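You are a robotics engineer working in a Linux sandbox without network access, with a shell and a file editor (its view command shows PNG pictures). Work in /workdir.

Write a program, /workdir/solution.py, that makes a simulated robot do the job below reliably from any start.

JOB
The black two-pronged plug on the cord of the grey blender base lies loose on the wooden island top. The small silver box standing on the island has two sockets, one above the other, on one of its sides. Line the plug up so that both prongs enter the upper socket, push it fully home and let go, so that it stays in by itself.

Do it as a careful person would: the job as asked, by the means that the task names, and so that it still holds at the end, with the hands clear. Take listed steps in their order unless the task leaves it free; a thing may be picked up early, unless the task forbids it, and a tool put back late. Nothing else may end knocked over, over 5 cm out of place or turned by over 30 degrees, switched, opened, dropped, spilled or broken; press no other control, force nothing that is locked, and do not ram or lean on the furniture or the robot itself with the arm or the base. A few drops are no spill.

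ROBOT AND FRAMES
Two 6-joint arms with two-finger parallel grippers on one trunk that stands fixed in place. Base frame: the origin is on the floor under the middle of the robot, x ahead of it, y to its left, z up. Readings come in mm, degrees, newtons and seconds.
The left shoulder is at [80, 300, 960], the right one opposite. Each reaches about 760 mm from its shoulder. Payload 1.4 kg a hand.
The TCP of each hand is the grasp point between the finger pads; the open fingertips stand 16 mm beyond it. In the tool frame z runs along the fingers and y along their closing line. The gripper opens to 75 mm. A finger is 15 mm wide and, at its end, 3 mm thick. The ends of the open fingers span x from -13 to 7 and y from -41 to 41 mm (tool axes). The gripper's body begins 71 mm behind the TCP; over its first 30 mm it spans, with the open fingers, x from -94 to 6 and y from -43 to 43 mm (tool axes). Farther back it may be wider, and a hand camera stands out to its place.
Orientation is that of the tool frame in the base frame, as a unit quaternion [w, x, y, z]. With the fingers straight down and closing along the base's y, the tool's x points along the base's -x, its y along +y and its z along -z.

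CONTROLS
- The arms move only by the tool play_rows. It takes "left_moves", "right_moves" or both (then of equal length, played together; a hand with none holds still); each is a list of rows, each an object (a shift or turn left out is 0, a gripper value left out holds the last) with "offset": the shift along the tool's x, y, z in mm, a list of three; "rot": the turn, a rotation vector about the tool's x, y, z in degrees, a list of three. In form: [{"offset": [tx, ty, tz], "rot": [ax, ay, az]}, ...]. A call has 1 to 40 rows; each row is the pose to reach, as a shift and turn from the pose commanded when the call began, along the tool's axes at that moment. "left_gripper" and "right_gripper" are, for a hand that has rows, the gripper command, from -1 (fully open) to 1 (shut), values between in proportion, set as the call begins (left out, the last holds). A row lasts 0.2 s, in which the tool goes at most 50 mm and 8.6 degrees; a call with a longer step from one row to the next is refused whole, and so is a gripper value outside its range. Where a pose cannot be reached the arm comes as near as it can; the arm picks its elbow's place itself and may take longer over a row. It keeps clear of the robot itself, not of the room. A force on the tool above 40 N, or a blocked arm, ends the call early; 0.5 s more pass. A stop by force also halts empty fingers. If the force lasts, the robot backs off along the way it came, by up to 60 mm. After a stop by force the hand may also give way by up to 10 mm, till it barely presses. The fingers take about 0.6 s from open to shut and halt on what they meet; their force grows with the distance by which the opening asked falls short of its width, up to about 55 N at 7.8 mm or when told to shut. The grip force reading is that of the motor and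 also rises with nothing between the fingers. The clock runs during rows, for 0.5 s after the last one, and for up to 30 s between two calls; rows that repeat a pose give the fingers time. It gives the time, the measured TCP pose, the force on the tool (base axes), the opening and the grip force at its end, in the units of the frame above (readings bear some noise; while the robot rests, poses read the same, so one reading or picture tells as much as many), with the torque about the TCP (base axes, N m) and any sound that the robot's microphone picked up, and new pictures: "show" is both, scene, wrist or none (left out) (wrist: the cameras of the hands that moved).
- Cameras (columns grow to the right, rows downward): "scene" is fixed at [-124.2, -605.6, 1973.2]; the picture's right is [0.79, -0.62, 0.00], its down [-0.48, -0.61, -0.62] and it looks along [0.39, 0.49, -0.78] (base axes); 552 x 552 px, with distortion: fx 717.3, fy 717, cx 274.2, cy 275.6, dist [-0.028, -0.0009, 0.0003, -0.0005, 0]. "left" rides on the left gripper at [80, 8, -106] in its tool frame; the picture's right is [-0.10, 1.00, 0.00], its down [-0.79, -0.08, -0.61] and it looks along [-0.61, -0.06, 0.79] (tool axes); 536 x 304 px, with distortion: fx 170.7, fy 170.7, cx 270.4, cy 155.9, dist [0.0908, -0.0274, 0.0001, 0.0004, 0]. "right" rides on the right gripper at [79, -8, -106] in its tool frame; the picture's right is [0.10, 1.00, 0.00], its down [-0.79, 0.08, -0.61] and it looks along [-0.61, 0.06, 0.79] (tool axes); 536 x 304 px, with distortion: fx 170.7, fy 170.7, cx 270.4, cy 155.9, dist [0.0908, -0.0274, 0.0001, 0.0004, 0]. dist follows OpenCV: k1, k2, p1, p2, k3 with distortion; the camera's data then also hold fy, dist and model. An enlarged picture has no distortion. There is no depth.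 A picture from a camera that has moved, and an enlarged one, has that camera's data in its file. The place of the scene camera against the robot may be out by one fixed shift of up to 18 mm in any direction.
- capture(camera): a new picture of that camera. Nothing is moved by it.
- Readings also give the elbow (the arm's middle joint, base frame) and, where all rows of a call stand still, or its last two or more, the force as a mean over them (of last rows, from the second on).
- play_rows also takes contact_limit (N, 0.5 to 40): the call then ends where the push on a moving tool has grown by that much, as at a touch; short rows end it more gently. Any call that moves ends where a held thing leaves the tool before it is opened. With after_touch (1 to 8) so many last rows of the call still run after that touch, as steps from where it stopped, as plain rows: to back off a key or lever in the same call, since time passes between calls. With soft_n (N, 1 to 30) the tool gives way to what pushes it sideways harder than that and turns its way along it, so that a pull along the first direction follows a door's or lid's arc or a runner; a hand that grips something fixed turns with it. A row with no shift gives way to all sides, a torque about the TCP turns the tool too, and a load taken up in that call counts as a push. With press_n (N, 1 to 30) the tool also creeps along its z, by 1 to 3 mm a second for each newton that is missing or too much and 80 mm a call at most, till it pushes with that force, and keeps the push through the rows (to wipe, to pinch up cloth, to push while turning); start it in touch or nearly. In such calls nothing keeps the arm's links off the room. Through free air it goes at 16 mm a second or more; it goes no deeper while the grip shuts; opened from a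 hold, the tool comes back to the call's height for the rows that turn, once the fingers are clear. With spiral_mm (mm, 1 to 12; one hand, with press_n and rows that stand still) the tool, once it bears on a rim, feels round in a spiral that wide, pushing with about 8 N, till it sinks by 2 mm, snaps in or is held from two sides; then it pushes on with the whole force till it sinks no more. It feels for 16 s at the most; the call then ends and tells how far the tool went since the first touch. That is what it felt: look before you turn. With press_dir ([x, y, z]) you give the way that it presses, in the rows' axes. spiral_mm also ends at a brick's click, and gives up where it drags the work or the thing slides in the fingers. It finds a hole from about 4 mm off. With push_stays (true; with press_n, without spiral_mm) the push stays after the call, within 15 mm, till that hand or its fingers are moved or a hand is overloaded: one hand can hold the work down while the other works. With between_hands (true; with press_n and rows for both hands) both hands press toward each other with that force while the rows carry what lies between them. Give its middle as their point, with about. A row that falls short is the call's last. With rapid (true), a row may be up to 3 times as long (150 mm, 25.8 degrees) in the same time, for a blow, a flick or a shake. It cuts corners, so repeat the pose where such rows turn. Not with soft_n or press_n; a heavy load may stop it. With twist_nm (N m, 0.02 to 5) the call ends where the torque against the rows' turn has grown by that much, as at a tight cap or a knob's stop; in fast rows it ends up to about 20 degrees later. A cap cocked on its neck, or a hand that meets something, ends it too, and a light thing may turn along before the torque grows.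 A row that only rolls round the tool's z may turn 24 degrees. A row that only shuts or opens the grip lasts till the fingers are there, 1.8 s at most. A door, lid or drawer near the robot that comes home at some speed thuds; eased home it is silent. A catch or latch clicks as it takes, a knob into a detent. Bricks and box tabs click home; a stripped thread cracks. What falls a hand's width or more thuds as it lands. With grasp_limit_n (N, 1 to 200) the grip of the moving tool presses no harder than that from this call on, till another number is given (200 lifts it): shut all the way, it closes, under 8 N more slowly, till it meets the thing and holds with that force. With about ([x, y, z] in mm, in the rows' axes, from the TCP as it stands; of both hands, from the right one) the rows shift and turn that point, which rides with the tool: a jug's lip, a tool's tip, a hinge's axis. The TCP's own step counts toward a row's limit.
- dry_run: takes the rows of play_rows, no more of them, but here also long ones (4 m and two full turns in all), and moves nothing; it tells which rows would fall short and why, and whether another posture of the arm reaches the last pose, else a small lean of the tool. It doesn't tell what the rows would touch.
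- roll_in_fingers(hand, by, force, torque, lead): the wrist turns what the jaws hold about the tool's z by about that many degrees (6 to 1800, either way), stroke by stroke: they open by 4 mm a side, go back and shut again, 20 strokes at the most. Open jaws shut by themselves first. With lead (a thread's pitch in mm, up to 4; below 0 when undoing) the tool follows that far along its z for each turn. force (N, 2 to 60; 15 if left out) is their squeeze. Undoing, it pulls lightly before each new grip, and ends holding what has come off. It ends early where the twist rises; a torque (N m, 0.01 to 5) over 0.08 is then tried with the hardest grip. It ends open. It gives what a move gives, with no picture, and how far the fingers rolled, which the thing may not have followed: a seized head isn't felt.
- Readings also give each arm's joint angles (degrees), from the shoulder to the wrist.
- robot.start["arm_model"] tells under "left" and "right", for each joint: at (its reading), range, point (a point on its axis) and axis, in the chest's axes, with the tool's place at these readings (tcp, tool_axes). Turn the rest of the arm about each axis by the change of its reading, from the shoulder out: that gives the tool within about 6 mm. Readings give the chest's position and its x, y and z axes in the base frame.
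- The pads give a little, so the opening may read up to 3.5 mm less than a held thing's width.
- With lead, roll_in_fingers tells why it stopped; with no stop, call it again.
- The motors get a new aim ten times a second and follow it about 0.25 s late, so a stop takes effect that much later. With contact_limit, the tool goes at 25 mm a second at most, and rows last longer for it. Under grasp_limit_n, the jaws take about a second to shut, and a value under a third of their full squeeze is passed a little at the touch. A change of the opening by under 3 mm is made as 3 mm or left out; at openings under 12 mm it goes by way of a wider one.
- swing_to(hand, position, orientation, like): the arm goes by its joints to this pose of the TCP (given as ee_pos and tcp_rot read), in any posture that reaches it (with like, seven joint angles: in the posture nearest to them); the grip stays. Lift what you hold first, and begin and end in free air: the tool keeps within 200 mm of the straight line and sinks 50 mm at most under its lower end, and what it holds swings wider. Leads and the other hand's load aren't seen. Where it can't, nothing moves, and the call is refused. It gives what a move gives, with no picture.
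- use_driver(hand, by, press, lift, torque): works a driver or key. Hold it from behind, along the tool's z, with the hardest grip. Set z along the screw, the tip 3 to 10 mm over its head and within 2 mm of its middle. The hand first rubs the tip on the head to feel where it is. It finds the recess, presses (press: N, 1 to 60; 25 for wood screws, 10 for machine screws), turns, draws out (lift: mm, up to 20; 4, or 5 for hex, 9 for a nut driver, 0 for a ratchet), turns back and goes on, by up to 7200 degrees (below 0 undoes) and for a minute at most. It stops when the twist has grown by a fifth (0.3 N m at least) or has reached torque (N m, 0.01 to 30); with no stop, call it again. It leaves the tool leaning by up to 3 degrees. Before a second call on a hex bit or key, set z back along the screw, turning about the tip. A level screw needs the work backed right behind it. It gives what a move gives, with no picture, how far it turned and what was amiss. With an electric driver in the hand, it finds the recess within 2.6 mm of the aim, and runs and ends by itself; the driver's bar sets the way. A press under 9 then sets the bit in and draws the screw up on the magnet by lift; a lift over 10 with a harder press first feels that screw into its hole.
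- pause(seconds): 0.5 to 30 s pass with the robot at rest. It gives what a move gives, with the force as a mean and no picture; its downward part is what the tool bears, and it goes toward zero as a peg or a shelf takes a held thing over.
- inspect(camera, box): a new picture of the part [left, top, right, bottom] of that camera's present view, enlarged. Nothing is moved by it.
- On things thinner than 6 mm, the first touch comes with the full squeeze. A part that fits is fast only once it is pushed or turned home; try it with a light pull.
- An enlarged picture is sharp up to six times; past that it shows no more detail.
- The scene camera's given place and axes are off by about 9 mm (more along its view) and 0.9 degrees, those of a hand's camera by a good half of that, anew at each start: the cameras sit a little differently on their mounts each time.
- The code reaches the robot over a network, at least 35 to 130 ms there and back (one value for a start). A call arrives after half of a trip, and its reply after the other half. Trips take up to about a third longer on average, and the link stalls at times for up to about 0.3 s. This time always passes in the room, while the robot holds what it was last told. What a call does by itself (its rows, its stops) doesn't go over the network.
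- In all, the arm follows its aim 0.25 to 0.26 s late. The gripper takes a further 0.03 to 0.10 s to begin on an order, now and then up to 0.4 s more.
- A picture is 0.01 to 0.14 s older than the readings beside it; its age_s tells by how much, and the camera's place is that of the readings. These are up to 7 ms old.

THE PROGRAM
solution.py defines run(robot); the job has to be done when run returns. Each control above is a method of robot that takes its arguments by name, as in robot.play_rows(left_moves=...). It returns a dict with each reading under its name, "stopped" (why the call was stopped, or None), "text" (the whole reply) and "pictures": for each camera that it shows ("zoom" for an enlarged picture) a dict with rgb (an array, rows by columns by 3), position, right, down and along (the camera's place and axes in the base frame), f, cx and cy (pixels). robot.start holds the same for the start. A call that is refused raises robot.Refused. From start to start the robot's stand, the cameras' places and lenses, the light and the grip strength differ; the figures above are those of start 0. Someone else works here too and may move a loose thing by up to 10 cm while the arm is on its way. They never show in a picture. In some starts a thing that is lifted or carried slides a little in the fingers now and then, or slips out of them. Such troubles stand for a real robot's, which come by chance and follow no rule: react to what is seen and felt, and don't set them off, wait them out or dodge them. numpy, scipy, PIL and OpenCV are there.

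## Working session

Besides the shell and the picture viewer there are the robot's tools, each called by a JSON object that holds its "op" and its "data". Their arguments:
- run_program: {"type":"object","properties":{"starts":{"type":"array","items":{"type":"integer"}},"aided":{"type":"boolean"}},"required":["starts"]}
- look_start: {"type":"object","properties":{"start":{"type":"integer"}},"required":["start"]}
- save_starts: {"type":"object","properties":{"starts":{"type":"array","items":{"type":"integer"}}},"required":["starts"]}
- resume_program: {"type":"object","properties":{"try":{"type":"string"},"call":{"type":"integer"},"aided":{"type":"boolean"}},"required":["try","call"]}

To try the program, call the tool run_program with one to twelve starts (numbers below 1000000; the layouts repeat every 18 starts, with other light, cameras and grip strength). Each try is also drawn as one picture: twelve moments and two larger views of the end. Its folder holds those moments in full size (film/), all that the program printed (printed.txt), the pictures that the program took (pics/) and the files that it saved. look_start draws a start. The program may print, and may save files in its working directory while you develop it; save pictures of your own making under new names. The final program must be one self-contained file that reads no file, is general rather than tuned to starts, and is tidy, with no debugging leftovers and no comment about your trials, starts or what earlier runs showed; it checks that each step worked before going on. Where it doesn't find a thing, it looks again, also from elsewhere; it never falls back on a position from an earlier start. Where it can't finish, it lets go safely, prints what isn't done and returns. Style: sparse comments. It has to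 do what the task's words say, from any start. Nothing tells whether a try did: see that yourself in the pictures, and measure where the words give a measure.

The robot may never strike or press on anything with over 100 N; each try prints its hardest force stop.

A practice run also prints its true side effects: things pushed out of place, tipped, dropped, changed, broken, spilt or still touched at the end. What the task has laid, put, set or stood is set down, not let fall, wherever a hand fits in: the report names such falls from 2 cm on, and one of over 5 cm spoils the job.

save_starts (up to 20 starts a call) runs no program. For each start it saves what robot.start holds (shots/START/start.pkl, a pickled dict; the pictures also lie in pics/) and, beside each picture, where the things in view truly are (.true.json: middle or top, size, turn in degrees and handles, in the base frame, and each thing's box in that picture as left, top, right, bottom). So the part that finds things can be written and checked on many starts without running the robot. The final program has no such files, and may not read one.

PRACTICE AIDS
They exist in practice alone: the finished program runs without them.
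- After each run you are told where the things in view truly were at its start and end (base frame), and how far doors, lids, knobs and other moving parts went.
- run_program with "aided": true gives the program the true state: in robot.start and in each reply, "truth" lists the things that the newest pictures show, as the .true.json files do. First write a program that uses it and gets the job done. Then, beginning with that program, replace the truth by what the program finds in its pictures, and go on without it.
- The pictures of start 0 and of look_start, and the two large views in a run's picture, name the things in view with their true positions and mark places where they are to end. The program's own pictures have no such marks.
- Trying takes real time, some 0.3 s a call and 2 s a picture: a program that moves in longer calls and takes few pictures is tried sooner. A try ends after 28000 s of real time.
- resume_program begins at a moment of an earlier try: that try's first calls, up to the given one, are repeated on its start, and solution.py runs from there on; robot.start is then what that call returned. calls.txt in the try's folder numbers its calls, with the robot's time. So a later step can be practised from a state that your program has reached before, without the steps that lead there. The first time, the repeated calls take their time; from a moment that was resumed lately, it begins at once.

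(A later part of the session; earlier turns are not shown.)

```bash
cd /workdir && ls && cat mk.sh && wc -l src/*.py && cat src/e_arm.py src/f_job.py
```

```text
__pycache__
dev.py
dv.py
e1.py
kin.py
ld.py
lg.py
lib0.py
mk.sh
out.sh
ov.py
pics
runs
sheet.py
shots
show.sh
solution.py
src
start0
t1.py
t10.py
t11.py
t12.py
t13.py
t14.py
t15.py
t16.py
t17.py
t18.py
t19.py
t2.py
t20.py
t21.py
t22.py
t23.py
t24.py
t3.py
t4.py
t5.py
t6.py
t7.py
t8.py
t9.py
tmp
x1.py
x2.py
x3.py
x4.py
x5.py
cat src/*.py "$@" > solution.py; python3 -m py_compile solution.py
  133 src/a_geo.py
  113 src/b_socket.py
  123 src/c_shape.py
   47 src/d_plug.py
   52 src/d_prongs.py
  164 src/e_arm.py
  233 src/f_job.py
  865 total
# ---------------------------------------------------------------- the left arm and its camera

DEAD_ZONE = np.radians([0.16, 0.5, 0.4, 0.25, 0.1, 0.1])
STIFFNESS = np.array([80.0, 80.0, 80.0, 10.0, 10.0, 10.0]) * 1000  # N mm per radian
FULL_OPENING = 75.0
SWIVEL, WRIST_PITCH, WRIST_ROLL = 0, 3, 5


class Arm:
    """Moves are planned joint by joint, so that the command can lead each joint by its friction."""

    def __init__(self, robot):
        self.robot = robot
        model = robot.start["arm_model"]["left"]
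        chest = Pose(robot.start["chest position"], np.transpose(robot.start["chest axes"]))
        self.used = np.linalg.norm(model["axis"], axis=1) > 0.5
        self.zero = np.radians(model["at"])[self.used]
        self.limits = np.radians(model["range"])[self.used].T + np.radians([[1.5], [-1.5]])
        self.pivots = chest(model["point"])[self.used]
        self.hinges = unit(np.array(model["axis"])[self.used] @ chest.R.T)
        self.home = chest @ Pose(model["tcp"], axes(model["tool_axes"][2], np.array(model["tool_axes"][0])))
        self.lead = np.zeros(6)
        self.read(robot.start)
        self.lens = View(robot.start["pictures"]["left"])
        self.mount = self.tool.inv() @ self.lens.pose

    def read(self, reply):
        w, x, y, z = reply["left_tcp_rot"]
        self.tool = Pose(reply["left_ee_pos"], Rotation.from_quat([x, y, z, w]).as_matrix())
        self.joints = self.solve(self.tool, np.radians(reply["left_joint angles"])[self.used], False)[0]
        self.opening = reply["left_opening"]
        self.force = np.array(reply["left_contact_force"])
        self.text = reply.get("text") or ""

    def forward(self, joints):
        """The tool's pose and Jacobian."""
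        chain, pivots, hinges = Pose(), [], []
        for pivot, hinge, angle in zip(self.pivots, self.hinges, joints - self.zero):
            pivots.append(chain(pivot))
            hinges.append(chain.R @ hinge)
            R = turn(hinge * angle)
            chain = chain @ Pose(pivot - R @ pivot, R)
        tool = chain @ self.home
        return tool, np.vstack([np.cross(hinges, tool.p - pivots).T, np.transpose(hinges)])

    def solve(self, target, joints, limited=True):
        weight = np.repeat([1.0, 200.0], 3)
        for _ in range(40):
            tool, jac = self.forward(joints)
            miss = weight * np.r_[target.p - tool.p, turn_vector(target.R @ tool.R.T)]
            if np.linalg.norm(miss) < 0.02:
                break
            jac = jac * weight[:, None]
            step = np.linalg.solve(jac.T @ jac + 25 * np.eye(6), jac.T @ miss)
            joints = joints + step * min(1, 0.3 / np.abs(step).max())
            if limited:
                joints = np.clip(joints, *self.limits)
        return joints, np.linalg.norm(miss) < 1.0

    def plan(self, target, stride=25.0, joints=None):
        """Joint angles along the straight way to a pose, or None where it leaves the arm's reach."""
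        joints = self.joints if joints is None else joints
        start = self.forward(joints)[0]
        step = start.step_to(target)
        count = int(min(38, 1 + max(np.linalg.norm(step[:3]) / stride, np.degrees(np.linalg.norm(step[3:])) / 5)))
        path = []
        for i in range(1, count + 1):
            joints, reached = self.solve(start.nudged(step * i / count), joints)
            if not reached:
                return None
            path.append(joints)
        return path

    def play(self, commands, **options):
        start = self.forward(self.joints + self.lead)[0]
        steps = [start.step_to(self.forward(joints)[0]) for joints in commands]
        rows = [{"offset": step[:3].tolist(), "rot": np.degrees(step[3:]).tolist()} for step in steps]
        reply = self.robot.play_rows(left_moves=rows + rows[-1:], **options)
        self.read(reply)
        self.lead = np.zeros(6) if reply["stopped"] else commands[-1] - self.joints
        return reply["stopped"]

    def lead_along(self, path):
        """Commands for a path, and the way that each joint goes last."""
        commands, lead, sense = [], np.clip(self.lead, -DEAD_ZONE, DEAD_ZONE), np.zeros(6)
        mark = self.joints
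        for joints in path:
            moving = np.abs(joints - mark) > np.radians(0.04)
            sense = np.where(moving, np.sign(joints - mark), sense)
            lead, mark = np.where(moving, sense * DEAD_ZONE, lead), np.where(moving, joints, mark)
            commands.append(joints + lead)
        return commands, sense

    def move(self, target, stride=25.0, touching=False):
        path = self.plan(target, stride)
        if path is None:
            raise Trouble("the arm cannot reach there")
        before = self.joints
        commands, sense = self.lead_along(path)
        self.follow(commands)
        if not touching:
            followed = (sense != 0) & (np.abs(self.joints - before) > np.radians(0.1))
            self.lead = np.where(followed, sense * DEAD_ZONE, np.clip(self.lead, -DEAD_ZONE, DEAD_ZONE))

    def follow(self, commands):
        stopped = self.play(commands)
        if stopped:
            raise Trouble(f"a move was stopped ({stopped})")

    def relax(self):
        self.follow([self.joints])

    def press(self, force, point, joints):
        """Lead the joints, from the given angles, so that the hand bears on a point with this force."""
        tool, jac = self.forward(joints)
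        torque = jac.T @ np.r_[force, np.cross(point - tool.p, force)]
        start = self.joints + self.lead
        goal = joints + torque / STIFFNESS + DEAD_ZONE * np.tanh(torque / 500)
        return self.play([start + (goal - start) * i / 3 for i in (1, 2, 3)])

    def turn_joint(self, index, angle, rows=1):
        """Only this joint is told to move, so friction holds the others where they are."""
        start, step = self.joints + self.lead, np.eye(6)[index] * angle / rows
        self.follow([start + step * i for i in range(1, rows + 1)])

    def sweep(self, index, point):
        """How a point that rides with the hand moves, per radian of a joint."""
        tool, jac = self.forward(self.joints)
        return jac[:3, index] + np.cross(jac[3:, index], point - tool.p)

    def grip(self, opening):
        lead = self.lead
        stopped = self.play([self.joints + lead], left_gripper=1 - 2 * opening / FULL_OPENING)
        self.lead = self.lead if stopped else lead

    def camera(self):
        self.lens.pose = self.tool @ self.mount
        return self.lens

    def picture(self):
        return View(self.robot.capture(camera="left")["pictures"]["left"], self.camera().pose)

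    def enlarge(self, pixel, width):
        size = self.lens.size
        half = np.clip(width, 90, size[0] - 2) / 2 * size / size[0]
        middle = np.clip(pixel, half, size - half)
        box = [int(edge) for edge in (*(middle - half), *(middle + half))]
        return View(self.robot.inspect(camera="left", box=box)["pictures"]["zoom"], self.camera().pose)

    def look_at(self, points, margin):
        lens = self.camera()
        pixels = lens.project(points)
        span = np.ptp(pixels, axis=0) + 2 * margin * lens.scale(np.mean(points, 0))
        return self.enlarge((pixels.min(0) + pixels.max(0)) / 2, (span / lens.size).max() * lens.size[0])

    def calibrate(self):
        """Place the camera against the open fingers, where its own picture shows them."""
        view = self.look_at(self.tool(np.concatenate(fingers(FULL_OPENING))), 18)
        seen, quality = OPEN_FINGERS.find(view, [self.tool], 18, spread(6, 0.3), (-6, 6))
        if quality > 0.5:
            self.mount = seen.inv() @ view.pose
        return quality > 0.5


# ---------------------------------------------------------------- the job

def leaning(pitch, azimuth=0.0):
    """Fingers ahead and down by pitch degrees, closing sideways."""
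    return turn(np.radians(azimuth) * Z) @ turn(np.radians(90 + pitch) * Y)


LOOKOUTS = [Pose((390, 190, 1050), leaning(58)), Pose((420, 40, 1070), leaning(52, 10)),
            Pose((380, 280, 1080), leaning(58, -30)), Pose((400, 100, 1100), leaning(50, -15))]
FINGERTIP = np.array([0, 0, 16.0])
GRASP = Pose([1.5, 0, 11.5] - leaning(19) @ FINGERTIP, leaning(19))
KEYED = Pose(R=turn(np.pi * Z))
APPROACH = np.array([[-60, 0, 80], [-36, 0, 58], [-22, 0, 46]])
LIFT = 45.0
SIGHT_GAP, SIGHT_HEIGHT = 35.0, 32.0
SIGHTINGS = 2.1, 1.85, 1.6, 1.4, 1.2, 1.0
MOUTH = 2.5
AIMS = np.array([(0, 0), (-3, 0), (3, 0), (0, -3), (0, 3), (-3.2, -3), (3.2, 3), (-3.2, 3), (3.2, -3)])


class Job:
    def __init__(self, robot):
        self.arm = Arm(robot)
        self.calibrated = False
        self.socket = None
        self.held = None
        self.trail = []

    def spot_socket(self):
        for pixel in pale_specks(self.arm.picture())[:5]:
            socket = find_socket(self.arm.enlarge(pixel, 180))
            if socket:
                return socket

    def spot_plug(self):
        view = self.arm.picture()
        for point in dark_lumps(view, self.socket.p[2] - SOCKET_HEIGHT)[:4]:
            plug, quality = recognise_plug(self.arm.look_at([point], 30), point)
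            if quality > 0.62:
                return plug if plug.x[0] > 0 else plug @ Pose(R=turn(np.pi * Z))

    def survey(self, spot, name):
        for lookout in LOOKOUTS:
            if self.arm.plan(lookout):
                self.arm.move(lookout)
                self.calibrated = self.calibrated or self.arm.calibrate()
                found = spot()
                if found:
                    return found
        raise Trouble(f"the {name} was not found")

    def clutter(self):
        return [self.arm.tool(finger) for finger in fingers(self.arm.opening)]

    def follow_plug(self, plug):
        view = self.arm.look_at(plug(np.concatenate([BODY, RELIEF])), 14)
        upright = Pose(plug.p, axes(Z, plug.x))
        seen, quality = plug_shape(clutter=self.clutter()).find(view, [upright], 16, spread(8, (3, 0.7, 1)), (-8, 0, 8))
        if quality < 0.4:
            raise Trouble("the plug is not where it was seen")
        return seen

    def pick(self, plug):
        """A flat hand keeps the broad fingers behind the cord, whose arch would twist the plug if squeezed."""
        arm = self.arm
        arm.grip(52)
        for standoff in APPROACH:
            arm.move(plug @ GRASP.shifted(standoff), 15)
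            plug = self.follow_plug(plug)
        plug = Pose(plug.p, axes(Z, plug.x))
        arm.move(plug @ GRASP.shifted([-6, 0, 6]), 10)
        arm.move(plug @ GRASP, 3)
        self.held = GRASP.inv()
        self.trail = [arm.tool, arm.tool.shifted(LIFT * Z)]
        for opening in 30, 0, 0:
            arm.grip(opening)
        self.check_opening()
        arm.move(self.trail[-1], 10)
        self.see_held()

    def check_opening(self):
        if not 16.5 < self.arm.opening < 21.5:
            raise Trouble("the plug is not squarely between the fingers")

    def see_held(self):
        self.check_opening()
        guess = self.arm.tool @ self.held
        seen, contrasts = measure_held(self.arm.look_at(guess(LINES_HELD.reshape(-1, 3)), 13), guess)
        if contrasts[-1] < 0.15 or np.sort(contrasts[:5])[1] < 0.1:
            raise Trouble("the plug cannot be made out in the hand")
        self.held = self.arm.tool.inv() @ seen
        across, _, along = self.held.inv()(FINGERTIP)
        if not (-5 < across < 8 and 7.5 < along < 17) or degrees_between(self.held.z, GRASP.inv().z) > 8:
            raise Trouble("the plug has slipped in the fingers")

    def see_socket(self, margin):
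        view = self.arm.look_at(self.socket(HOLES), margin)
        socket = find_socket(view, 90, 300) or track_socket(view, self.socket, spread(margin / 3, 2))
        if not socket:
            raise Trouble("the socket is not where it was seen")
        self.socket = socket

    def hand_at(self, gap, aim=(0, 0), lean=0.0):
        """The hand's pose that holds the plug before the socket, leaning away from the plate by some degrees."""
        return self.socket @ Pose([*aim, gap]) @ KEYED @ Pose(R=turn(np.radians(lean - 1.5) * Y)) @ self.held.inv()

    def height(self, hand):
        """How far before the plate the camera is."""
        return self.socket.inv()(hand(self.arm.mount.p))[2]

    def face(self):
        return self.arm.tool(self.held.p)

    def gap(self):
        return self.socket.inv()(self.face())[2]

    def slant(self):
        """The sideways run of the swivel joint's arc, per millimetre of gap."""
        way = self.arm.sweep(SWIVEL, self.face()) @ self.socket.R
        return way[:2] / way[2]

    def offer(self, gap, aim=(0, 0), stride=10):
        self.arm.move(self.hand_at(gap, aim + self.slant() * min(gap - MOUTH, 10)), stride)

    def miss(self, aim):
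        """How far from the aim the swivel joint alone would land the plug."""
        return self.socket.inv()(self.face())[:2] - self.slant() * (self.gap() - MOUTH) - aim

    def line_up(self):
        """The camera loses the holes near the plate, so the drift of their sightings is carried forward.
        The first one is left out of that: the joints came to it from the other side of their play."""
        lean = np.interp(SIGHT_HEIGHT, [self.height(self.hand_at(SIGHT_GAP, lean=a)) for a in (0, 20)], (0, 20))
        places = []
        for share in SIGHTINGS:
            self.arm.move(self.hand_at(share * SIGHT_GAP, lean=share * lean), 10)
            self.see_held()
            self.see_socket(12 if places else 30)
            places.append(self.socket.p)
        self.drift, place = np.polyfit(SIGHTINGS[1:], places[1:], 1)
        self.socket = Pose(place, self.socket.R)

    def take_aim(self, aim):
        arm = self.arm
        self.offer(19, aim, 5)
        self.see_held()
        for gap in 13, 10.5, 9, 9, 9:
            self.offer(gap, aim)
            if gap < 12 and abs(self.miss(aim)[0]) < 0.6 and abs(self.miss(aim)[1]) < 5:
                break
        arm.relax()
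        for _ in range(8):
            high = self.miss(aim)[1]
            if abs(high) < 0.5:
                break
            joint = WRIST_PITCH if abs(high) > 1.8 else WRIST_ROLL
            arm.turn_joint(joint, -np.clip(high, -2.5, 2.5) / (arm.sweep(joint, self.face()) @ self.socket.y))

    def enter(self):
        """Bring the plug lightly onto the plate. In the holes it no longer slides when the arm reaches on."""
        arm = self.arm
        arm.turn_joint(SWIVEL, -(self.gap() + 9) / (arm.sweep(SWIVEL, self.face()) @ self.socket.z), 12)
        for depth in 6, 10:
            before = self.face()
            arm.move(arm.tool.shifted(-depth * self.socket.z), 2, touching=True)
        slid = np.linalg.norm(self.face() - before)
        arm.relax()
        arm.relax()
        return slid < 2.2

    def push_home(self):
        """Push harder and harder until it snaps, then try it with a light pull."""
        arm = self.arm
        joints, face = arm.joints, self.face()
        for newtons in 10, 16, 21, 25, 29, 33, 37:
            stopped = arm.press(-newtons * self.socket.z, face, joints)
            if stopped or "snap" in arm.text or np.linalg.norm(arm.force) > 35:
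                break
        arm.press(np.zeros(3), face, joints)
        arm.press(3 * self.socket.z, face, joints)
        fast = np.linalg.norm(self.face() - face) < 6
        arm.relax()
        return fast

    def plug_in(self):
        self.trail.append(self.hand_at(100))
        self.arm.move(self.trail[-1], 15)
        self.see_held()
        self.line_up()
        for aim in AIMS:
            self.take_aim(aim)
            if self.enter() and self.push_home():
                return
            self.arm.move(self.arm.tool.shifted(10 * self.socket.z), 4)
        raise Trouble("the prongs did not find the holes")

    def let_go(self, rise):
        arm = self.arm
        arm.grip(32)
        arm.grip(55)
        self.held = None
        arm.move(arm.tool.shifted(rise * Z - 80 * arm.tool.z), 10)

    def put_back(self):
        """Retrace the way to the table with whatever the fingers still hold."""
        if self.held is None:
            return
        if self.gap() < 30:
            self.arm.move(self.arm.tool.shifted(40 * self.socket.z), 5)
        if self.arm.opening > 3:
            for pose in self.trail[::-1]:
                self.arm.move(pose, 10)
        self.let_go(40)

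    def run(self):
        arm = self.arm
        arm.move(arm.tool.shifted(90 * Z))
        self.socket = self.survey(self.spot_socket, "socket")
        for _ in range(3):
            try:
                self.pick(self.survey(self.spot_plug, "plug"))
                self.plug_in()
                self.let_go(0)
                return
            except Trouble as trouble:
                print("Trying again:", trouble)
                self.put_back()


def run(robot):
    try:
        Job(robot).run()
    except Trouble as trouble:
        print("Not done:", trouble)
```

```bash
cd /workdir && cat src/a_geo.py src/b_socket.py && cat dev.py && cat x5.py && cat show.sh
```

```text
"""Plug the blender in: take the plug with the left hand, line it up by the hand camera, push it home."""
import cv2
import numpy as np
from scipy import ndimage
from scipy.spatial.transform import Rotation

X, Y, Z = np.eye(3)


class Trouble(Exception):
    pass


# ---------------------------------------------------------------- geometry

def unit(v):
    v = np.asarray(v, float)
    return v / np.linalg.norm(v, axis=-1, keepdims=True)


def turn(vector):
    angle = np.linalg.norm(vector)
    if angle < 1e-12:
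        return np.eye(3)
    x, y, z = np.asarray(vector) / angle
    k = np.array([[0, -z, y], [z, 0, -x], [-y, x, 0]])
    return np.eye(3) + np.sin(angle) * k + (1 - np.cos(angle)) * k @ k


def turn_vector(matrix):
    return Rotation.from_matrix(matrix).as_rotvec()


def axes(z, x):
    z = unit(z)
    x = unit(x - z * np.dot(x, z))
    return np.column_stack([x, np.cross(z, x), z])


def degrees_between(a, b):
    return np.degrees(np.arccos(np.clip(unit(a) @ unit(b), -1, 1)))


class Pose:
    def __init__(self, p=(0, 0, 0), R=np.eye(3)):
        self.p, self.R = np.array(p, float), np.array(R, float)
        self.x, self.y, self.z = self.R.T

    def __matmul__(self, other):
        return Pose(self(other.p), self.R @ other.R)

    def __call__(self, points):
        return np.asarray(points, float) @ self.R.T + self.p

    def inv(self):
        return Pose(-self.R.T @ self.p, self.R.T)

    def shifted(self, shift):
        return Pose(self.p + shift, self.R)

    def nudged(self, step):
        """Shifted and turned along its own axes."""
        return self @ Pose(step[:3], turn(step[3:]))

    def step_to(self, other):
        between = self.inv() @ other
        return np.r_[between.p, turn_vector(between.R)]


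def spread(mm, degrees):
    return np.r_[np.broadcast_to(mm, 3), np.radians(np.broadcast_to(degrees, 3))]


class View:
    def __init__(self, picture, pose=None):
        self.rgb = np.asarray(picture["rgb"], np.float32)
        self.grey = self.rgb.mean(2)
        self.warm = np.maximum(1.6 * self.rgb[..., 0] - self.rgb[..., 2], 0)
        self.size = np.array(self.grey.shape[::-1])
        self.pose = pose or Pose(picture["position"], axes(picture["along"], np.array(picture["right"])))
        self.f = np.array([picture["f"], picture.get("fy") or picture["f"]])
        self.centre = np.array([picture["cx"], picture["cy"]])
        dist = picture.get("dist")
        self.dist = np.zeros(5) if dist is None else np.array(dist, float)

    def bend(self, xy):
        k1, k2, p1, p2, k3 = self.dist
        x, y = xy[..., 0], xy[..., 1]
        r = np.minimum(x * x + y * y, 3.0)
        gain = 1 + k1 * r + k2 * r ** 2 + k3 * r ** 3
        return np.stack([x * gain + 2 * p1 * x * y + p2 * (r + 2 * x * x),
                         y * gain + p1 * (r + 2 * y * y) + 2 * p2 * x * y], -1)

    def depth(self, points):
        return (np.asarray(points) - self.pose.p) @ self.pose.z

    def project(self, points):
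        local = (np.asarray(points) - self.pose.p) @ self.pose.R
        return self.bend(local[..., :2] / np.maximum(local[..., 2:], 1.0)) * self.f + self.centre

    def ray(self, pixels):
        seen = (np.asarray(pixels, float) - self.centre) / self.f
        xy = seen
        for _ in range(12):
            xy = xy + seen - self.bend(xy)
        return unit(np.concatenate([xy, np.ones_like(xy[..., :1])], -1) @ self.pose.R.T)

    def on_plane(self, pixels, point, normal):
        ray = self.ray(pixels)
        return self.pose.p + ray * (((point - self.pose.p) @ normal) / (ray @ normal))[..., None]

    def scale(self, point):
        """Pixels per millimetre at a point."""
        return self.f[0] / max(self.depth(point), 1.0)

    def shows(self, pixels, margin=0):
        return ((pixels >= margin) & (pixels <= self.size - 1 - margin)).all(-1)


def sample(image, pixels):
    return ndimage.map_coordinates(image, [pixels[..., 1], pixels[..., 0]], order=1, mode="nearest")


def fit_pose(pose, misfit, prior, doubt, rounds=6):
    """Robust Gauss-Newton fit of misfit(pose), given in units of its noise, tied to a prior."""
    delta = spread(0.01, 0.01)
    for _ in range(rounds):
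        r = misfit(pose)
        jac = np.stack([(misfit(pose.nudged(d)) - r) / d.sum() for d in np.diag(delta)], 1)
        weight = 1 / (1 + (r / max(2.0, 2 * np.median(np.abs(r)))) ** 2)
        normal = jac.T @ (jac * weight[:, None]) + np.diag(doubt ** -2.0)
        pose = pose.nudged(np.linalg.solve(normal, pose.step_to(prior) / doubt ** 2 - jac.T @ (r * weight)))
    return pose


# ---------------------------------------------------------------- the socket
# Its frame: origin where the middle of the seated plug's face lies, z out of the plate, y up.

SOCKET_PITCH = 42.0
SOCKET_HEIGHT = 89.0
SLOT_RISE = 3.0
EARTH_DROP = 7.4
HOLES = np.array([[x, y - drop, 0] for drop in (0, SOCKET_PITCH)
                  for x, y in ((-6.5, SLOT_RISE), (6.5, SLOT_RISE), (0, -EARTH_DROP))])
LINES = [np.eye(9, dtype=np.uint8), np.eye(9, dtype=np.uint8)[::-1], np.ones((1, 9), np.uint8), np.ones((9, 1), np.uint8)]


def dark_spots(view, span):
    """Middles of small dark marks, up to span pixels across, on a pale ground."""
    grey = cv2.GaussianBlur(view.grey, (0, 0), 0.6)
    kernel = np.ones((int(span) | 1,) * 2, np.uint8)
    ground = cv2.morphologyEx(cv2.GaussianBlur(grey, (0, 0), 1.0), cv2.MORPH_CLOSE, kernel)
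    darkness = 1 - grey / np.maximum(ground, 1)
    labels, _ = ndimage.label((darkness > 0.17) & (ground > 60), np.ones((3, 3)))
    spots = []
    for index, box in enumerate(ndimage.find_objects(labels), 1):
        rows, cols = box
        if max(rows.stop - rows.start, cols.stop - cols.start) > 2.5 * span:
            continue
        if not view.shows(np.array([[cols.start, rows.start], [cols.stop, rows.stop]]), 3).all():
            continue
        wide = slice(rows.start - 3, rows.stop + 3), slice(cols.start - 3, cols.stop + 3)
        mark = labels[wide] == index
        near = ndimage.binary_dilation(mark)
        rim = ndimage.binary_dilation(near, iterations=2) & ~near
        dark = darkness[wide]
        if dark[mark].max() < 0.27 or np.percentile(grey[wide][rim], 15) < 0.72 * np.median(ground[wide][rim]):
            continue
        share = dark / np.maximum(ndimage.maximum_filter(dark * near, 7), 0.2)
        row, col = ndimage.center_of_mass(np.clip(share - 0.3, 0, 0.5) * near)
        spots.append([col + wide[1].start, row + wide[0].start])
    return np.array(spots).reshape(-1, 2)


def pale_specks(view):
    """Pixels where small dark marks crowd on a white ground, the likeliest first."""
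    white = view.rgb.min(2)
    ground = cv2.morphologyEx(white, cv2.MORPH_CLOSE, np.ones((5, 5), np.uint8))
    lines = np.max([cv2.morphologyEx(ground - white, cv2.MORPH_OPEN, kernel) for kernel in LINES], 0)
    plain = cv2.erode(ground, np.ones((9, 9), np.uint8)) > 0.7 * cv2.dilate(ground, np.ones((9, 9), np.uint8))
    score = cv2.GaussianBlur(np.clip(ground - white - lines - 8, 0, 40) * plain * (ground > 90), (0, 0), 6)
    rows, cols = np.nonzero((score == ndimage.maximum_filter(score, 45)) & (score > 0))
    return np.column_stack([cols, rows])[np.argsort(-score[rows, cols])]


def fit_holes(view, holes, pixels, prior, doubt):
    pose = fit_pose(prior, lambda p: (view.project(p(holes)) - pixels).ravel() / 0.2, prior, doubt, 10)
    return pose, np.linalg.norm(view.project(pose(holes)) - pixels, axis=1).max()


def find_socket(view, nearest=110, farthest=700):
    """The pose of the upper socket, from the pattern of all six holes."""
    spots = dark_spots(view, 7 * view.f[0] / nearest)
    if len(spots) < 6:
        return None
    rays = view.ray(spots)
    middles = (spots[:, None] + spots[None]) / 2
    gaps = np.linalg.norm(spots[:, None] - spots[None], axis=2)
    found = []
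    for i, j in zip(*np.nonzero(gaps > 15)):
        reach = np.linalg.lstsq(np.column_stack([rays[i], -rays[j]]), SOCKET_PITCH * Z, rcond=None)[0]
        ends = view.pose.p + rays[[i, j]] * reach[:, None]
        if not 0.8 * nearest < reach[0] < farthest or degrees_between(ends[0] - ends[1], Z) > 14:
            continue
        chosen = []
        for earth, end in zip((i, j), ends):
            middle = view.project(end + unit(ends[0] - ends[1]) * (SLOT_RISE + EARTH_DROP))
            miss = np.linalg.norm(middles - middle, axis=2) / gaps[i, j]
            miss[(gaps < 0.04 * gaps[i, j]) | (gaps > 0.5 * gaps[i, j])] = 1
            a, b = np.unravel_index(miss.argmin(), miss.shape)
            if miss[a, b] < 0.04:
                chosen += [a, b, earth] if np.cross(rays[a], rays[b])[2] < 0 else [b, a, earth]
        if len(set(chosen)) < 6:
            continue
        facing = unit(-rays[i] * [1, 1, 0])
        for yaw in (-1, 0, 1):
            normal = turn(yaw * Z) @ facing
            guess = Pose(ends[0] + EARTH_DROP * Z, axes(normal, np.cross(Z, normal)))
            pose, miss = fit_holes(view, HOLES, spots[chosen], guess, spread(100, (8, 100, 8)))
            if miss < 0.5 + 0.008 * gaps[i, j] and degrees_between(pose.y, Z) < 12:
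                found.append((miss + 0.05 * degrees_between(pose.y, Z), pose))
    return min(found, key=lambda f: f[0])[1] if found else None


def track_socket(view, guess, doubt, hidden=None):
    """The socket's pose near a guess, from the holes that nothing hides."""
    scale = view.scale(guess.p)
    spots = dark_spots(view, 7 * scale)
    expected = view.project(guess(HOLES))
    free = view.shows(expected, 2 * scale)
    if hidden is not None:
        free &= sample(hidden, expected) < 0.5
    if free.sum() < 3 or len(spots) < 3:
        return None
    holes, expected = HOLES[free], expected[free]
    shifts = (spots[:, None] - expected[None]).reshape(-1, 2)
    shifts = shifts[np.linalg.norm(shifts, axis=1) < 3 * doubt[0] * scale]
    if not len(shifts):
        return None
    misses = np.linalg.norm(spots[None, None] - (expected[None] + shifts[:, None])[:, :, None], axis=3)
    misses = misses[np.minimum(misses.min(2), 2 * scale).sum(1).argmin()]
    matched = misses.min(1) < 2 * scale
    if matched.sum() < max(3, len(holes) - 1):
        return None
    pose, miss = fit_holes(view, holes[matched], spots[misses.argmin(1)[matched]], guess, doubt)
    return pose if miss < 0.4 + 0.2 * scale else None


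# ---- development logging
import pickle, traceback
LOG=[]
class Spy:
    def __init__(s,r): s._r=r; s.start=r.start; s.Refused=r.Refused; s.last=r.start; LOG.append(('start',{},r.start))
    def __getattr__(s,n):
        def f(**kw):
            out=getattr(s._r,n)(**kw); LOG.append((n,kw,out))
            if n=='play_rows': s.last=out
            return out
        return f
def _tr(r):
    for t in r.get('truth') or []:
        if t['name']=='blender plug': return t['centre']+[t['yaw'],t['tilt']]
def _p(p): return np.round(np.r_[p.p,np.degrees(turn_vector(p.R))],1).tolist()
def _wrap(cls,name,after):
    if not hasattr(cls,name): return
    f=getattr(cls,name)
    def g(self,*a,**k):
        try: out=f(self,*a,**k)
        except Trouble as t:
            LOG.append(('note',name,'TROUBLE %s'%t)); raise
        LOG.append(('note',name,after(self,a,out))); return out
    setattr(cls,name,g)
_play=Arm.play
def _play2(self,commands,**o):
    q,l=self.joints,self.lead; out=_play(self,commands,**o); LOG.append(('joints',dict(q0=q,lead=l,cmd=commands[-1],q1=self.joints),None)); return out
Arm.play=_play2
_fit=Shape.find
def _fit2(self,view,*a,**k):
    out=_fit(self,view,*a,**k); LOG.append(('fit',dict(pose=(out[0].p,out[0].R),cam=(view.pose.p,view.pose.R),shape=self.__dict__),out[1])); return out
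Shape.find=_fit2
def _q(): return round([l for l in LOG if l[0]=='fit'][-1][2],2)
def _tl(): return _tr([l for l in LOG if l[0] in('inspect','play_rows')][-1][2])
def _heard(a): return [l for l in a.text.split('\n') if not l.startswith(('t:','left_','right_','chest','left joints','right joints'))]
_wrap(Arm,'calibrate',lambda s,a,o:(o,_q(),_p(s.mount)))
_wrap(Arm,'move',lambda s,a,o:(_p(s.tool)[:3],'err',np.round(s.tool.p-a[0].p,1).tolist(),_tl(),'F',s.force.tolist(),*_heard(s)))
_wrap(Arm,'press',lambda s,a,o:(round(np.linalg.norm(a[0])),_p(s.tool),'F',s.force.tolist(),o,_tl(),*_heard(s)))
_wrap(Arm,'grip',lambda s,a,o:(a[0],s.opening,o,_tl(),*_heard(s)))
_wrap(Job,'spot_socket',lambda s,a,o:o and _p(o))
_wrap(Job,'spot_plug',lambda s,a,o:o and (_p(o),_q()))
_wrap(Job,'follow_plug',lambda s,a,o:(_p(o),_q(),_tl()))
_mh=measure_held
def measure_held(view,guess):
    out=_mh(view,guess); LOG.append(('held',dict(pose=(out[0].p,out[0].R),guess=(guess.p,guess.R),cam=(view.pose.p,view.pose.R)),out[1])); return out
_wrap(Job,'see_held',lambda s,a,o:('tip',np.round(s.held.inv()(FINGERTIP),1).tolist(),'pitch',round(_p(s.held)[4]+109,1),np.round([l for l in LOG if l[0]=='held'][-1][2],2).tolist(),_tl()))
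_wrap(Job,'see_socket',lambda s,a,o:(np.round(s.socket.p,1).tolist(),np.round(np.degrees(turn_vector(s.socket.R@axes(Y,-X).T)),1).tolist(),'h',round(s.height(s.arm.tool),1),'face',np.round(s.socket.inv()(s.face()),1).tolist()))
def _now(s):
    r=s.robot
    return _tr(r._r.capture(camera='left')) if 'truth' in r.start else None
_wrap(Job,'offer',lambda s,a,o:(a[0],np.round(s.miss((0,0)),1).tolist(),_tl()))
_wrap(Arm,'turn_joint',lambda s,a,o:(a[0],round(np.degrees(a[1]),2),_p(s.tool)[:3],_tl(),'F',s.force.tolist(),*_heard(s)))
_fc=lambda s:np.round(s.socket.inv()(s.face()),1).tolist()
_wrap(Job,'take_aim',lambda s,a,o:(a[0],'miss',np.round(s.miss(a[0]),1).tolist(),_fc(s),_tl()))
_wrap(Job,'enter',lambda s,a,o:(o,_fc(s),_tl()))
_wrap(Job,'push_home',lambda s,a,o:(o,_fc(s),_tl()))
_wrap(Job,'put_back',lambda s,a,o:(_tl(),))
_wrap(Job,'let_go',lambda s,a,o:(_tl(),))
_wrap(Job,'line_up',lambda s,a,o:('drift',np.round(s.drift,3).tolist()))
_wrap(Job,'push',lambda s,a,o:o)
_run=run
def run(robot):
    try: _run(Spy(robot))
    except Exception: traceback.print_exc()
    pickle.dump(LOG,open('log.pkl','wb'))
    with open('notes.txt','w') as f:
        for l in LOG:
            if l[0]=='note': print(l[1],*(l[2] if isinstance(l[2],tuple) else [l[2]]),file=f)

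def _run(robot):
    now=robot.start; robot.start=dict(pickle.load(open('/workdir/shots/1/start.pkl','rb')))
    arm=Arm(robot); arm.read(now); robot.capture(camera='scene')
    n=Y
    def goal(N,q,face,R=0):
        tool,jac=arm.forward(q); f=-N*n+R*unit(np.cross(Z,jac[:3,0])*-1)*np.sign(-np.cross(Z,jac[:3,0])[0]); tq=jac.T@np.r_[f,np.cross(face-tool.p,f)]
        return q+tq/STIFFNESS
    def go(g,rows,repeat,**o):
        s=arm.joints+arm.lead; start=arm.forward(s)[0]; cmds=[s+(g-s)*i/rows for i in range(1,rows+1)]+[g]*repeat
        st=[start.step_to(arm.forward(j)[0]) for j in cmds]
        r=robot.play_rows(left_moves=[{"offset":x[:3].tolist(),"rot":np.degrees(x[3:]).tolist()} for x in st],**o)
        arm.read(r); arm.lead=np.zeros(6) if r['stopped'] else g-arm.joints
        e=arm.tool.step_to(arm.forward(g)[0])
        print(r['t'],round(np.linalg.norm(e[:3])),round(np.degrees(np.linalg.norm(e[3:])),1),r['left_contact_force'],np.round(arm.tool.p,1),_tr(r),(r['stopped'] or '')[:50],[h[:150] for h in _heard(arm) if 'stop' not in h])
        return r['stopped']
    q=arm.joints; face=arm.tool(GRASP.inv().p)
    for rows,N in (7,33),(14,33):
        print('ramp',rows,N); go(goal(N,q,face),rows,0); go(q,7,1)
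    for N,P in (20,20),(28,28),(12,28):
        print('press_n',N,P); go(goal(N,q,face),8,8,press_n=P,press_dir=(-n@arm.tool.R).tolist())
        arm.lead=np.zeros(6); go(arm.joints,1,1)
        print(robot.pause(seconds=0.5)['left_contact_force']); 
        if np.linalg.norm(arm.force)>9: arm.lead=goal(N,q,face)-arm.joints
        go(q,7,1); arm.lead=np.zeros(6)
for d in runs/$1; do echo == $d; cat $d/printed.txt; sed -n '/see_held/,$p' $d/notes.txt | grep -v "^move\|^grip\|^offer${2:+\\|$2}" | sed 's/\[[01]\.[0-9]*, [0-9., ]*\] \[/[/; s/\.0\b//g; s/, /,/g' | cut -c1-120 | head -${3:-45}; done
```

```bash
cd /workdir && cat src/c_shape.py src/d_plug.py src/d_prongs.py
```

```text
# ---------------------------------------------------------------- dark things, by their outline

FAINT = 0.15


def block(low, high, bevel=0.0):
    low, high = np.array(low, float) + bevel, np.array(high, float) - bevel
    corners = np.array(list(np.ndindex(2, 2, 2)))
    ways = unit(corners[1:]) if bevel else np.zeros((1, 3))
    return np.concatenate([low + c * (high - low) + bevel * ways * (2 * c - 1) for c in corners])


def cone(z0, r0, z1, r1):
    around = np.arange(16) * np.pi / 8
    return np.array([[r * np.cos(a), r * np.sin(a), z] for z, r in ((z0, r0), (z1, r1)) for a in around])


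def find_edges(view, tone, pixels, normals, reach, brass, shaded):
    """Along each normal, the distance to the step from dark to light, and its contrast.
    Where a shadow adjoins, the first step counts, else the strongest."""
    steps = np.arange(-int(reach) - 3, int(reach) + 4)
    across = normals[:, ::-1] * [1, -1]
    at = (pixels[:, None, None] + normals[:, None, None] * steps[:, None, None]
          + across[:, None, None] * np.arange(-1, 2)[:, None])
    profile = np.where(brass[:, None], sample(view.rgb[..., 2], at).mean(2), sample(tone, at).mean(2))
    profile = ndimage.gaussian_filter1d(profile, 0.7, axis=1)
    slope = np.gradient(profile, axis=1)
    level = np.log(profile + 20)
    contrast = np.roll(level, -2, 1) - np.roll(level, 2, 1)
    peak = (slope >= np.roll(slope, 1, 1)) & (slope > np.roll(slope, -1, 1)) & (np.abs(steps) <= reach)
    first = (peak & (contrast > FAINT)).argmax(1)
    strongest = (contrast * peak * np.exp(-0.7 * (steps / reach) ** 2)).argmax(1)
    best = np.where(shaded, first, strongest).clip(1, len(steps) - 2)
    rows = np.arange(len(pixels))
    before, here, after = (slope[rows, best + k] for k in (-1, 0, 1))
    fraction = np.clip(0.5 * (before - after) / np.minimum(before - 2 * here + after, -1e-6), -1, 1)
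    return steps[best] + fraction, (contrast * peak)[rows, best]


class Shape:
    """Convex parts, dark or brass. Covers, and clutter in the base frame, hide stretches of their outline."""

    def __init__(self, dark, brass=(), covers=(), clutter=(), on_wood=False):
        self.dark, self.brass, self.covers, self.clutter, self.on_wood = dark, brass, covers, clutter, on_wood

    def tone(self, view):
        return view.warm if self.on_wood else view.grey

    def outline(self, view, pose):
        """Points of the outline, their outward normals in the picture and whether they are of brass."""
        scale = view.scale(pose.p)
        hulls = []
        for part in [*self.dark, *self.brass, *self.covers, *map(pose.inv(), self.clutter)]:
            pixels = view.project(pose(part))
            order = cv2.convexHull(pixels.astype(np.float32), returnPoints=False).ravel()
            side = np.roll(pixels[order], -1, 0) - pixels[order]
            length = np.linalg.norm(side, axis=1) + 1e-9
            hulls.append((part[order], pixels[order], length, side[:, ::-1] * [1, -1] / length[:, None]))
        found = []
        for index, (corners, _, length, normals) in enumerate(hulls[:len(self.dark) + len(self.brass)]):
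            ends = np.r_[0, np.cumsum(length)]
            at = np.arange(0.3 * scale, ends[-1], 0.7 * scale)
            side = np.searchsorted(ends, at) - 1
            along = (at - ends[side]) / length[side]
            points = corners[side] + along[:, None] * (np.roll(corners, -1, 0) - corners)[side]
            pixels = view.project(pose(points))
            keep = view.shows(pixels, 4)
            for other, (_, starts, _, outward) in enumerate(hulls):
                if other != index:
                    keep &= (pixels @ outward.T - (starts * outward).sum(1)).max(1) > 0.6 * scale
            found.append((points[keep], normals[side][keep], np.full(keep.sum(), index >= len(self.dark))))
        return [np.concatenate(column) for column in zip(*found)]

    def search(self, view, pose, radius):
        """The best match to be had by sliding the shape across the view."""
        scale = view.scale(pose.p)
        points, normals, brass = self.outline(view, pose)
        points, normals = points[~brass][::2], normals[~brass][::2]
        if len(points) < 15:
            return pose
        level = np.log(cv2.GaussianBlur(self.tone(view), (0, 0), 0.5 * scale) + 20)
        steps = np.arange(-radius, radius + 0.1, 0.8) * scale
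        shifts = np.stack(np.meshgrid(steps, steps), -1).reshape(-1, 1, 2)
        pixels = view.project(pose(points)) + shifts
        inside, outside = (sample(level, pixels + side * scale * normals) for side in (-1.2, 1.2))
        score = np.clip(outside - inside, -0.2, 0.6).mean(1)
        ray = view.ray(view.project(pose.p) + shifts[score.argmax(), 0])
        return Pose(view.pose.p + ray * view.depth(pose.p) / (ray @ view.pose.z), pose.R)

    def fit(self, view, pose, prior, doubt, reaches=(3, 2, 1.3, 0.8, 0.6)):
        """The pose by the outline, and the share of that outline that the picture bears out."""
        for reach in reaches:
            if not 70 < view.depth(pose.p) < 1500:
                return pose, 0.0
            scale = view.scale(pose.p)
            points, normals, brass = self.outline(view, pose)
            if len(points) < 40:
                return pose, 0.0
            pixels = view.project(pose(points))
            offset, contrast = find_edges(view, self.tone(view), pixels, normals, max(2.0, reach * scale),
                                          brass, self.on_wood & (points[:, 2] < 2.5))
            good = contrast > FAINT
            if good.sum() < 25:
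                return pose, 0.0
            edges = pixels + normals * offset[:, None]
            noise = (0.4 + 0.2 * reach * scale) / np.sqrt(np.clip(contrast[good] / 0.5, 0, 1))

            def misfit(p):
                return ((view.project(p(points)) - edges) * normals).sum(1)

            pose = fit_pose(pose, lambda p: misfit(p)[good] / noise, prior, doubt, 2)
        return pose, float(np.mean(good * np.exp(-(misfit(pose) / (0.7 + 0.1 * scale)) ** 2)))

    def find(self, view, guesses, radius, doubt, depths=(0,)):
        """The best fit, starting from each guess at each depth along the line of sight."""
        fits = []
        for depth in depths:
            ray = unit(guesses[0].p - view.pose.p)
            shift = self.search(view, guesses[0].shifted(depth * ray), radius).p - guesses[0].p
            fits += [self.fit(view, guess.shifted(shift), guess, doubt) for guess in guesses]
        return max(fits, key=lambda fit: fit[1])


# ---------------------------------------------------------------- the fingers and the plug
# The plug's frame: origin in the middle of its face, z toward the cord, x from prong to prong.

def fingers(opening):
    sections = (16, (-4.6, 6.5), 2.9), (-8, (-25.8, 5.0), 8.3)
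    return [np.array([[x, side * (opening / 2 + y), z] for z, xs, thick in sections for x in xs for y in (0, thick)])
            for side in (-1, 1)]


OPEN_FINGERS = Shape(fingers(75), covers=[block((-29, y, -20), (5, y + 17, -8)) for y in (-57, 40)])
BODY = block((-11.8, -9.75, 0), (11.8, 9.75, 25.5), 3.5)
RELIEF = cone(25.5, 5.35, 35.3, 3.9)
CORD_STUB = cone(35, 4.0, 44, 4.0)
PRONGS = [block((x - 0.75, -5.8, -6.8), (x + 0.75, 0.4, 0)) for x in (-6.5, 6.5)]
MIDDLE = np.array([0, 0, 13.0])


def plug_shape(prongs=False, clutter=()):
    return Shape([BODY, RELIEF], PRONGS if prongs else [], [CORD_STUB], clutter, not prongs)


def dark_lumps(view, table):
    """Places on the table that may be the plug, the likeliest first."""
    xs, ys = (view.pose.p[i] + np.arange(-600, 600, 4.0) for i in (0, 1))
    points = np.stack([*np.meshgrid(xs, ys), np.full((len(ys), len(xs)), table + MIDDLE[2])], -1)
    valid = view.shows(view.project(points), 10) & (view.depth(points) > 90)
    ray = unit(points[valid] - view.pose.p)
    side = unit(np.cross(ray, Z))
    up = np.cross(side, ray)

    def ring(radius, count):
        angles = np.arange(count) * 2 * np.pi / count
        offsets = [radius * (np.cos(a) * side + np.sin(a) * up) for a in angles]
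        return np.log([sample(view.grey, view.project(points[valid] + offset)) + 20 for offset in offsets])

    score = np.zeros(valid.shape)
    score[valid] = np.sort(ring(24, 10), 0)[2] - ring(6, 6).max(0)
    peaks = (score == ndimage.maximum_filter(score, 15)) & (score > 0.25)
    return points[peaks][np.argsort(-score[peaks])]


def recognise_plug(view, point):
    """The plug standing near a point, turned any way: its pose and the fit's quality."""
    guesses = [Pose(point - MIDDLE, turn(yaw * Z)) for yaw in np.radians(np.arange(0, 180, 15))]
    return plug_shape().find(view, guesses, 12, spread((40, 40, 20), (3, 3, 12)), (-20, 0, 20, 40))


# The held plug is measured by lines that stay crisp, as its glossy sides mirror the room:
# the near prong's four edges, the far prong's tip, the back of the body and the end of the relief.
NEAR_PRONG = np.array([-7.05, -2.45, -3.25])
LINES_HELD = np.linspace(*np.array([
    [(-7.05, -5.5, -0.7), (-7.05, -5.5, -5.8)], [(-7.05, 0.6, -0.7), (-7.05, 0.6, -5.8)],
    [(-7.05, -4.9, 0.0), (-7.05, 0.0, 0.0)], [(-6.3, -4.9, -6.5), (-6.3, 0.0, -6.5)],
    [(6.3, -4.9, -6.5), (6.3, 0.0, -6.5)],
    [(-9.4, -4.0, 25.2), (-9.4, 4.0, 25.2)], [(-3.7, -1.6, 35.0), (-3.7, 1.6, 35.0)]]).swapaxes(0, 1), 9, axis=1)


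def find_prong(view, guess, radius):
    """The pixel near a guess where a small square of brass stands out best."""
    red, green, blue = np.moveaxis(np.log(cv2.GaussianBlur(view.rgb, (0, 0), 1.0) + 2), 2, 0)
    brass = np.exp(-((red - green - 0.15) / 0.12) ** 2 - ((green - blue - 0.61) / 0.2) ** 2)
    inner, outer = (cv2.blur(brass, (int(mm * view.scale(guess)) | 1,) * 2) for mm in (6, 11))
    pixels = np.indices(view.size).T
    near = np.linalg.norm((pixels - view.project(guess)) / radius, axis=2) < view.scale(guess)
    row, col = np.unravel_index(np.where(near, inner - outer, -99).argmax(), near.shape)
    return np.array([col, row], float), (inner - outer)[row, col]


def measure_held(view, guess):
    """The pose of the plug between flat fingers, and the contrast of each of its lines."""
    pixel, brass = find_prong(view, guess(NEAR_PRONG), (4, 14))
    if brass < 0.2:
        return guess, np.zeros(len(LINES_HELD))
    ray = view.ray(pixel)
    anchor = view.pose.p + ray * np.linalg.norm(guess(NEAR_PRONG) - view.pose.p)
    ways = axes(ray, guess.y).T
    level = np.log(cv2.GaussianBlur(view.rgb, (0, 0), 0.7) + 30)

    def place(step):
        R = turn(np.radians(step[3]) * guess.y) @ guess.R
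        return Pose(anchor + step[:3] @ ways - R @ NEAR_PRONG, R)

    def contrasts(steps):
        pixels = view.project([place(step)(LINES_HELD) for step in steps])
        normals = unit(pixels[:, :, -1:] - pixels[:, :, :1])[..., ::-1] * [1, -1]
        rise = np.stack([(sample(c, pixels + normals) - sample(c, pixels - normals)).mean(2) for c in level.T.swapaxes(1, 2)], -1)
        away = np.sign((normals[:, 5:, 0] * (pixels[:, 5:, 0] - pixels[:, 2:3, 0])).sum(2))
        return np.column_stack([np.linalg.norm(rise[:, :5], axis=2), np.maximum(-away * rise[:, 5:].sum(2), 0) / 1.7])

    best = np.zeros(4)
    for pair, spans, lines in (((0, 1), (1.5, 2.0), 5), ((2, 3), (12, 12), 7), ((0, 1), (0.6, 1.5), 7), ((2, 3), (3, 4), 7),
                               ((0, 1), (0.3, 0.3), 7)):
        steps = np.tile(best, (25 * 25, 1))
        steps[:, pair] += (np.indices((25, 25)).reshape(2, -1).T / 12 - 1) * spans
        found = contrasts(steps)
        index = (np.sqrt(found[:, :lines]).sum(1) - 0.002 * (steps[:, 2:] ** 2).sum(1)).argmax()
        best = steps[index]
    return place(best), found[index]
```

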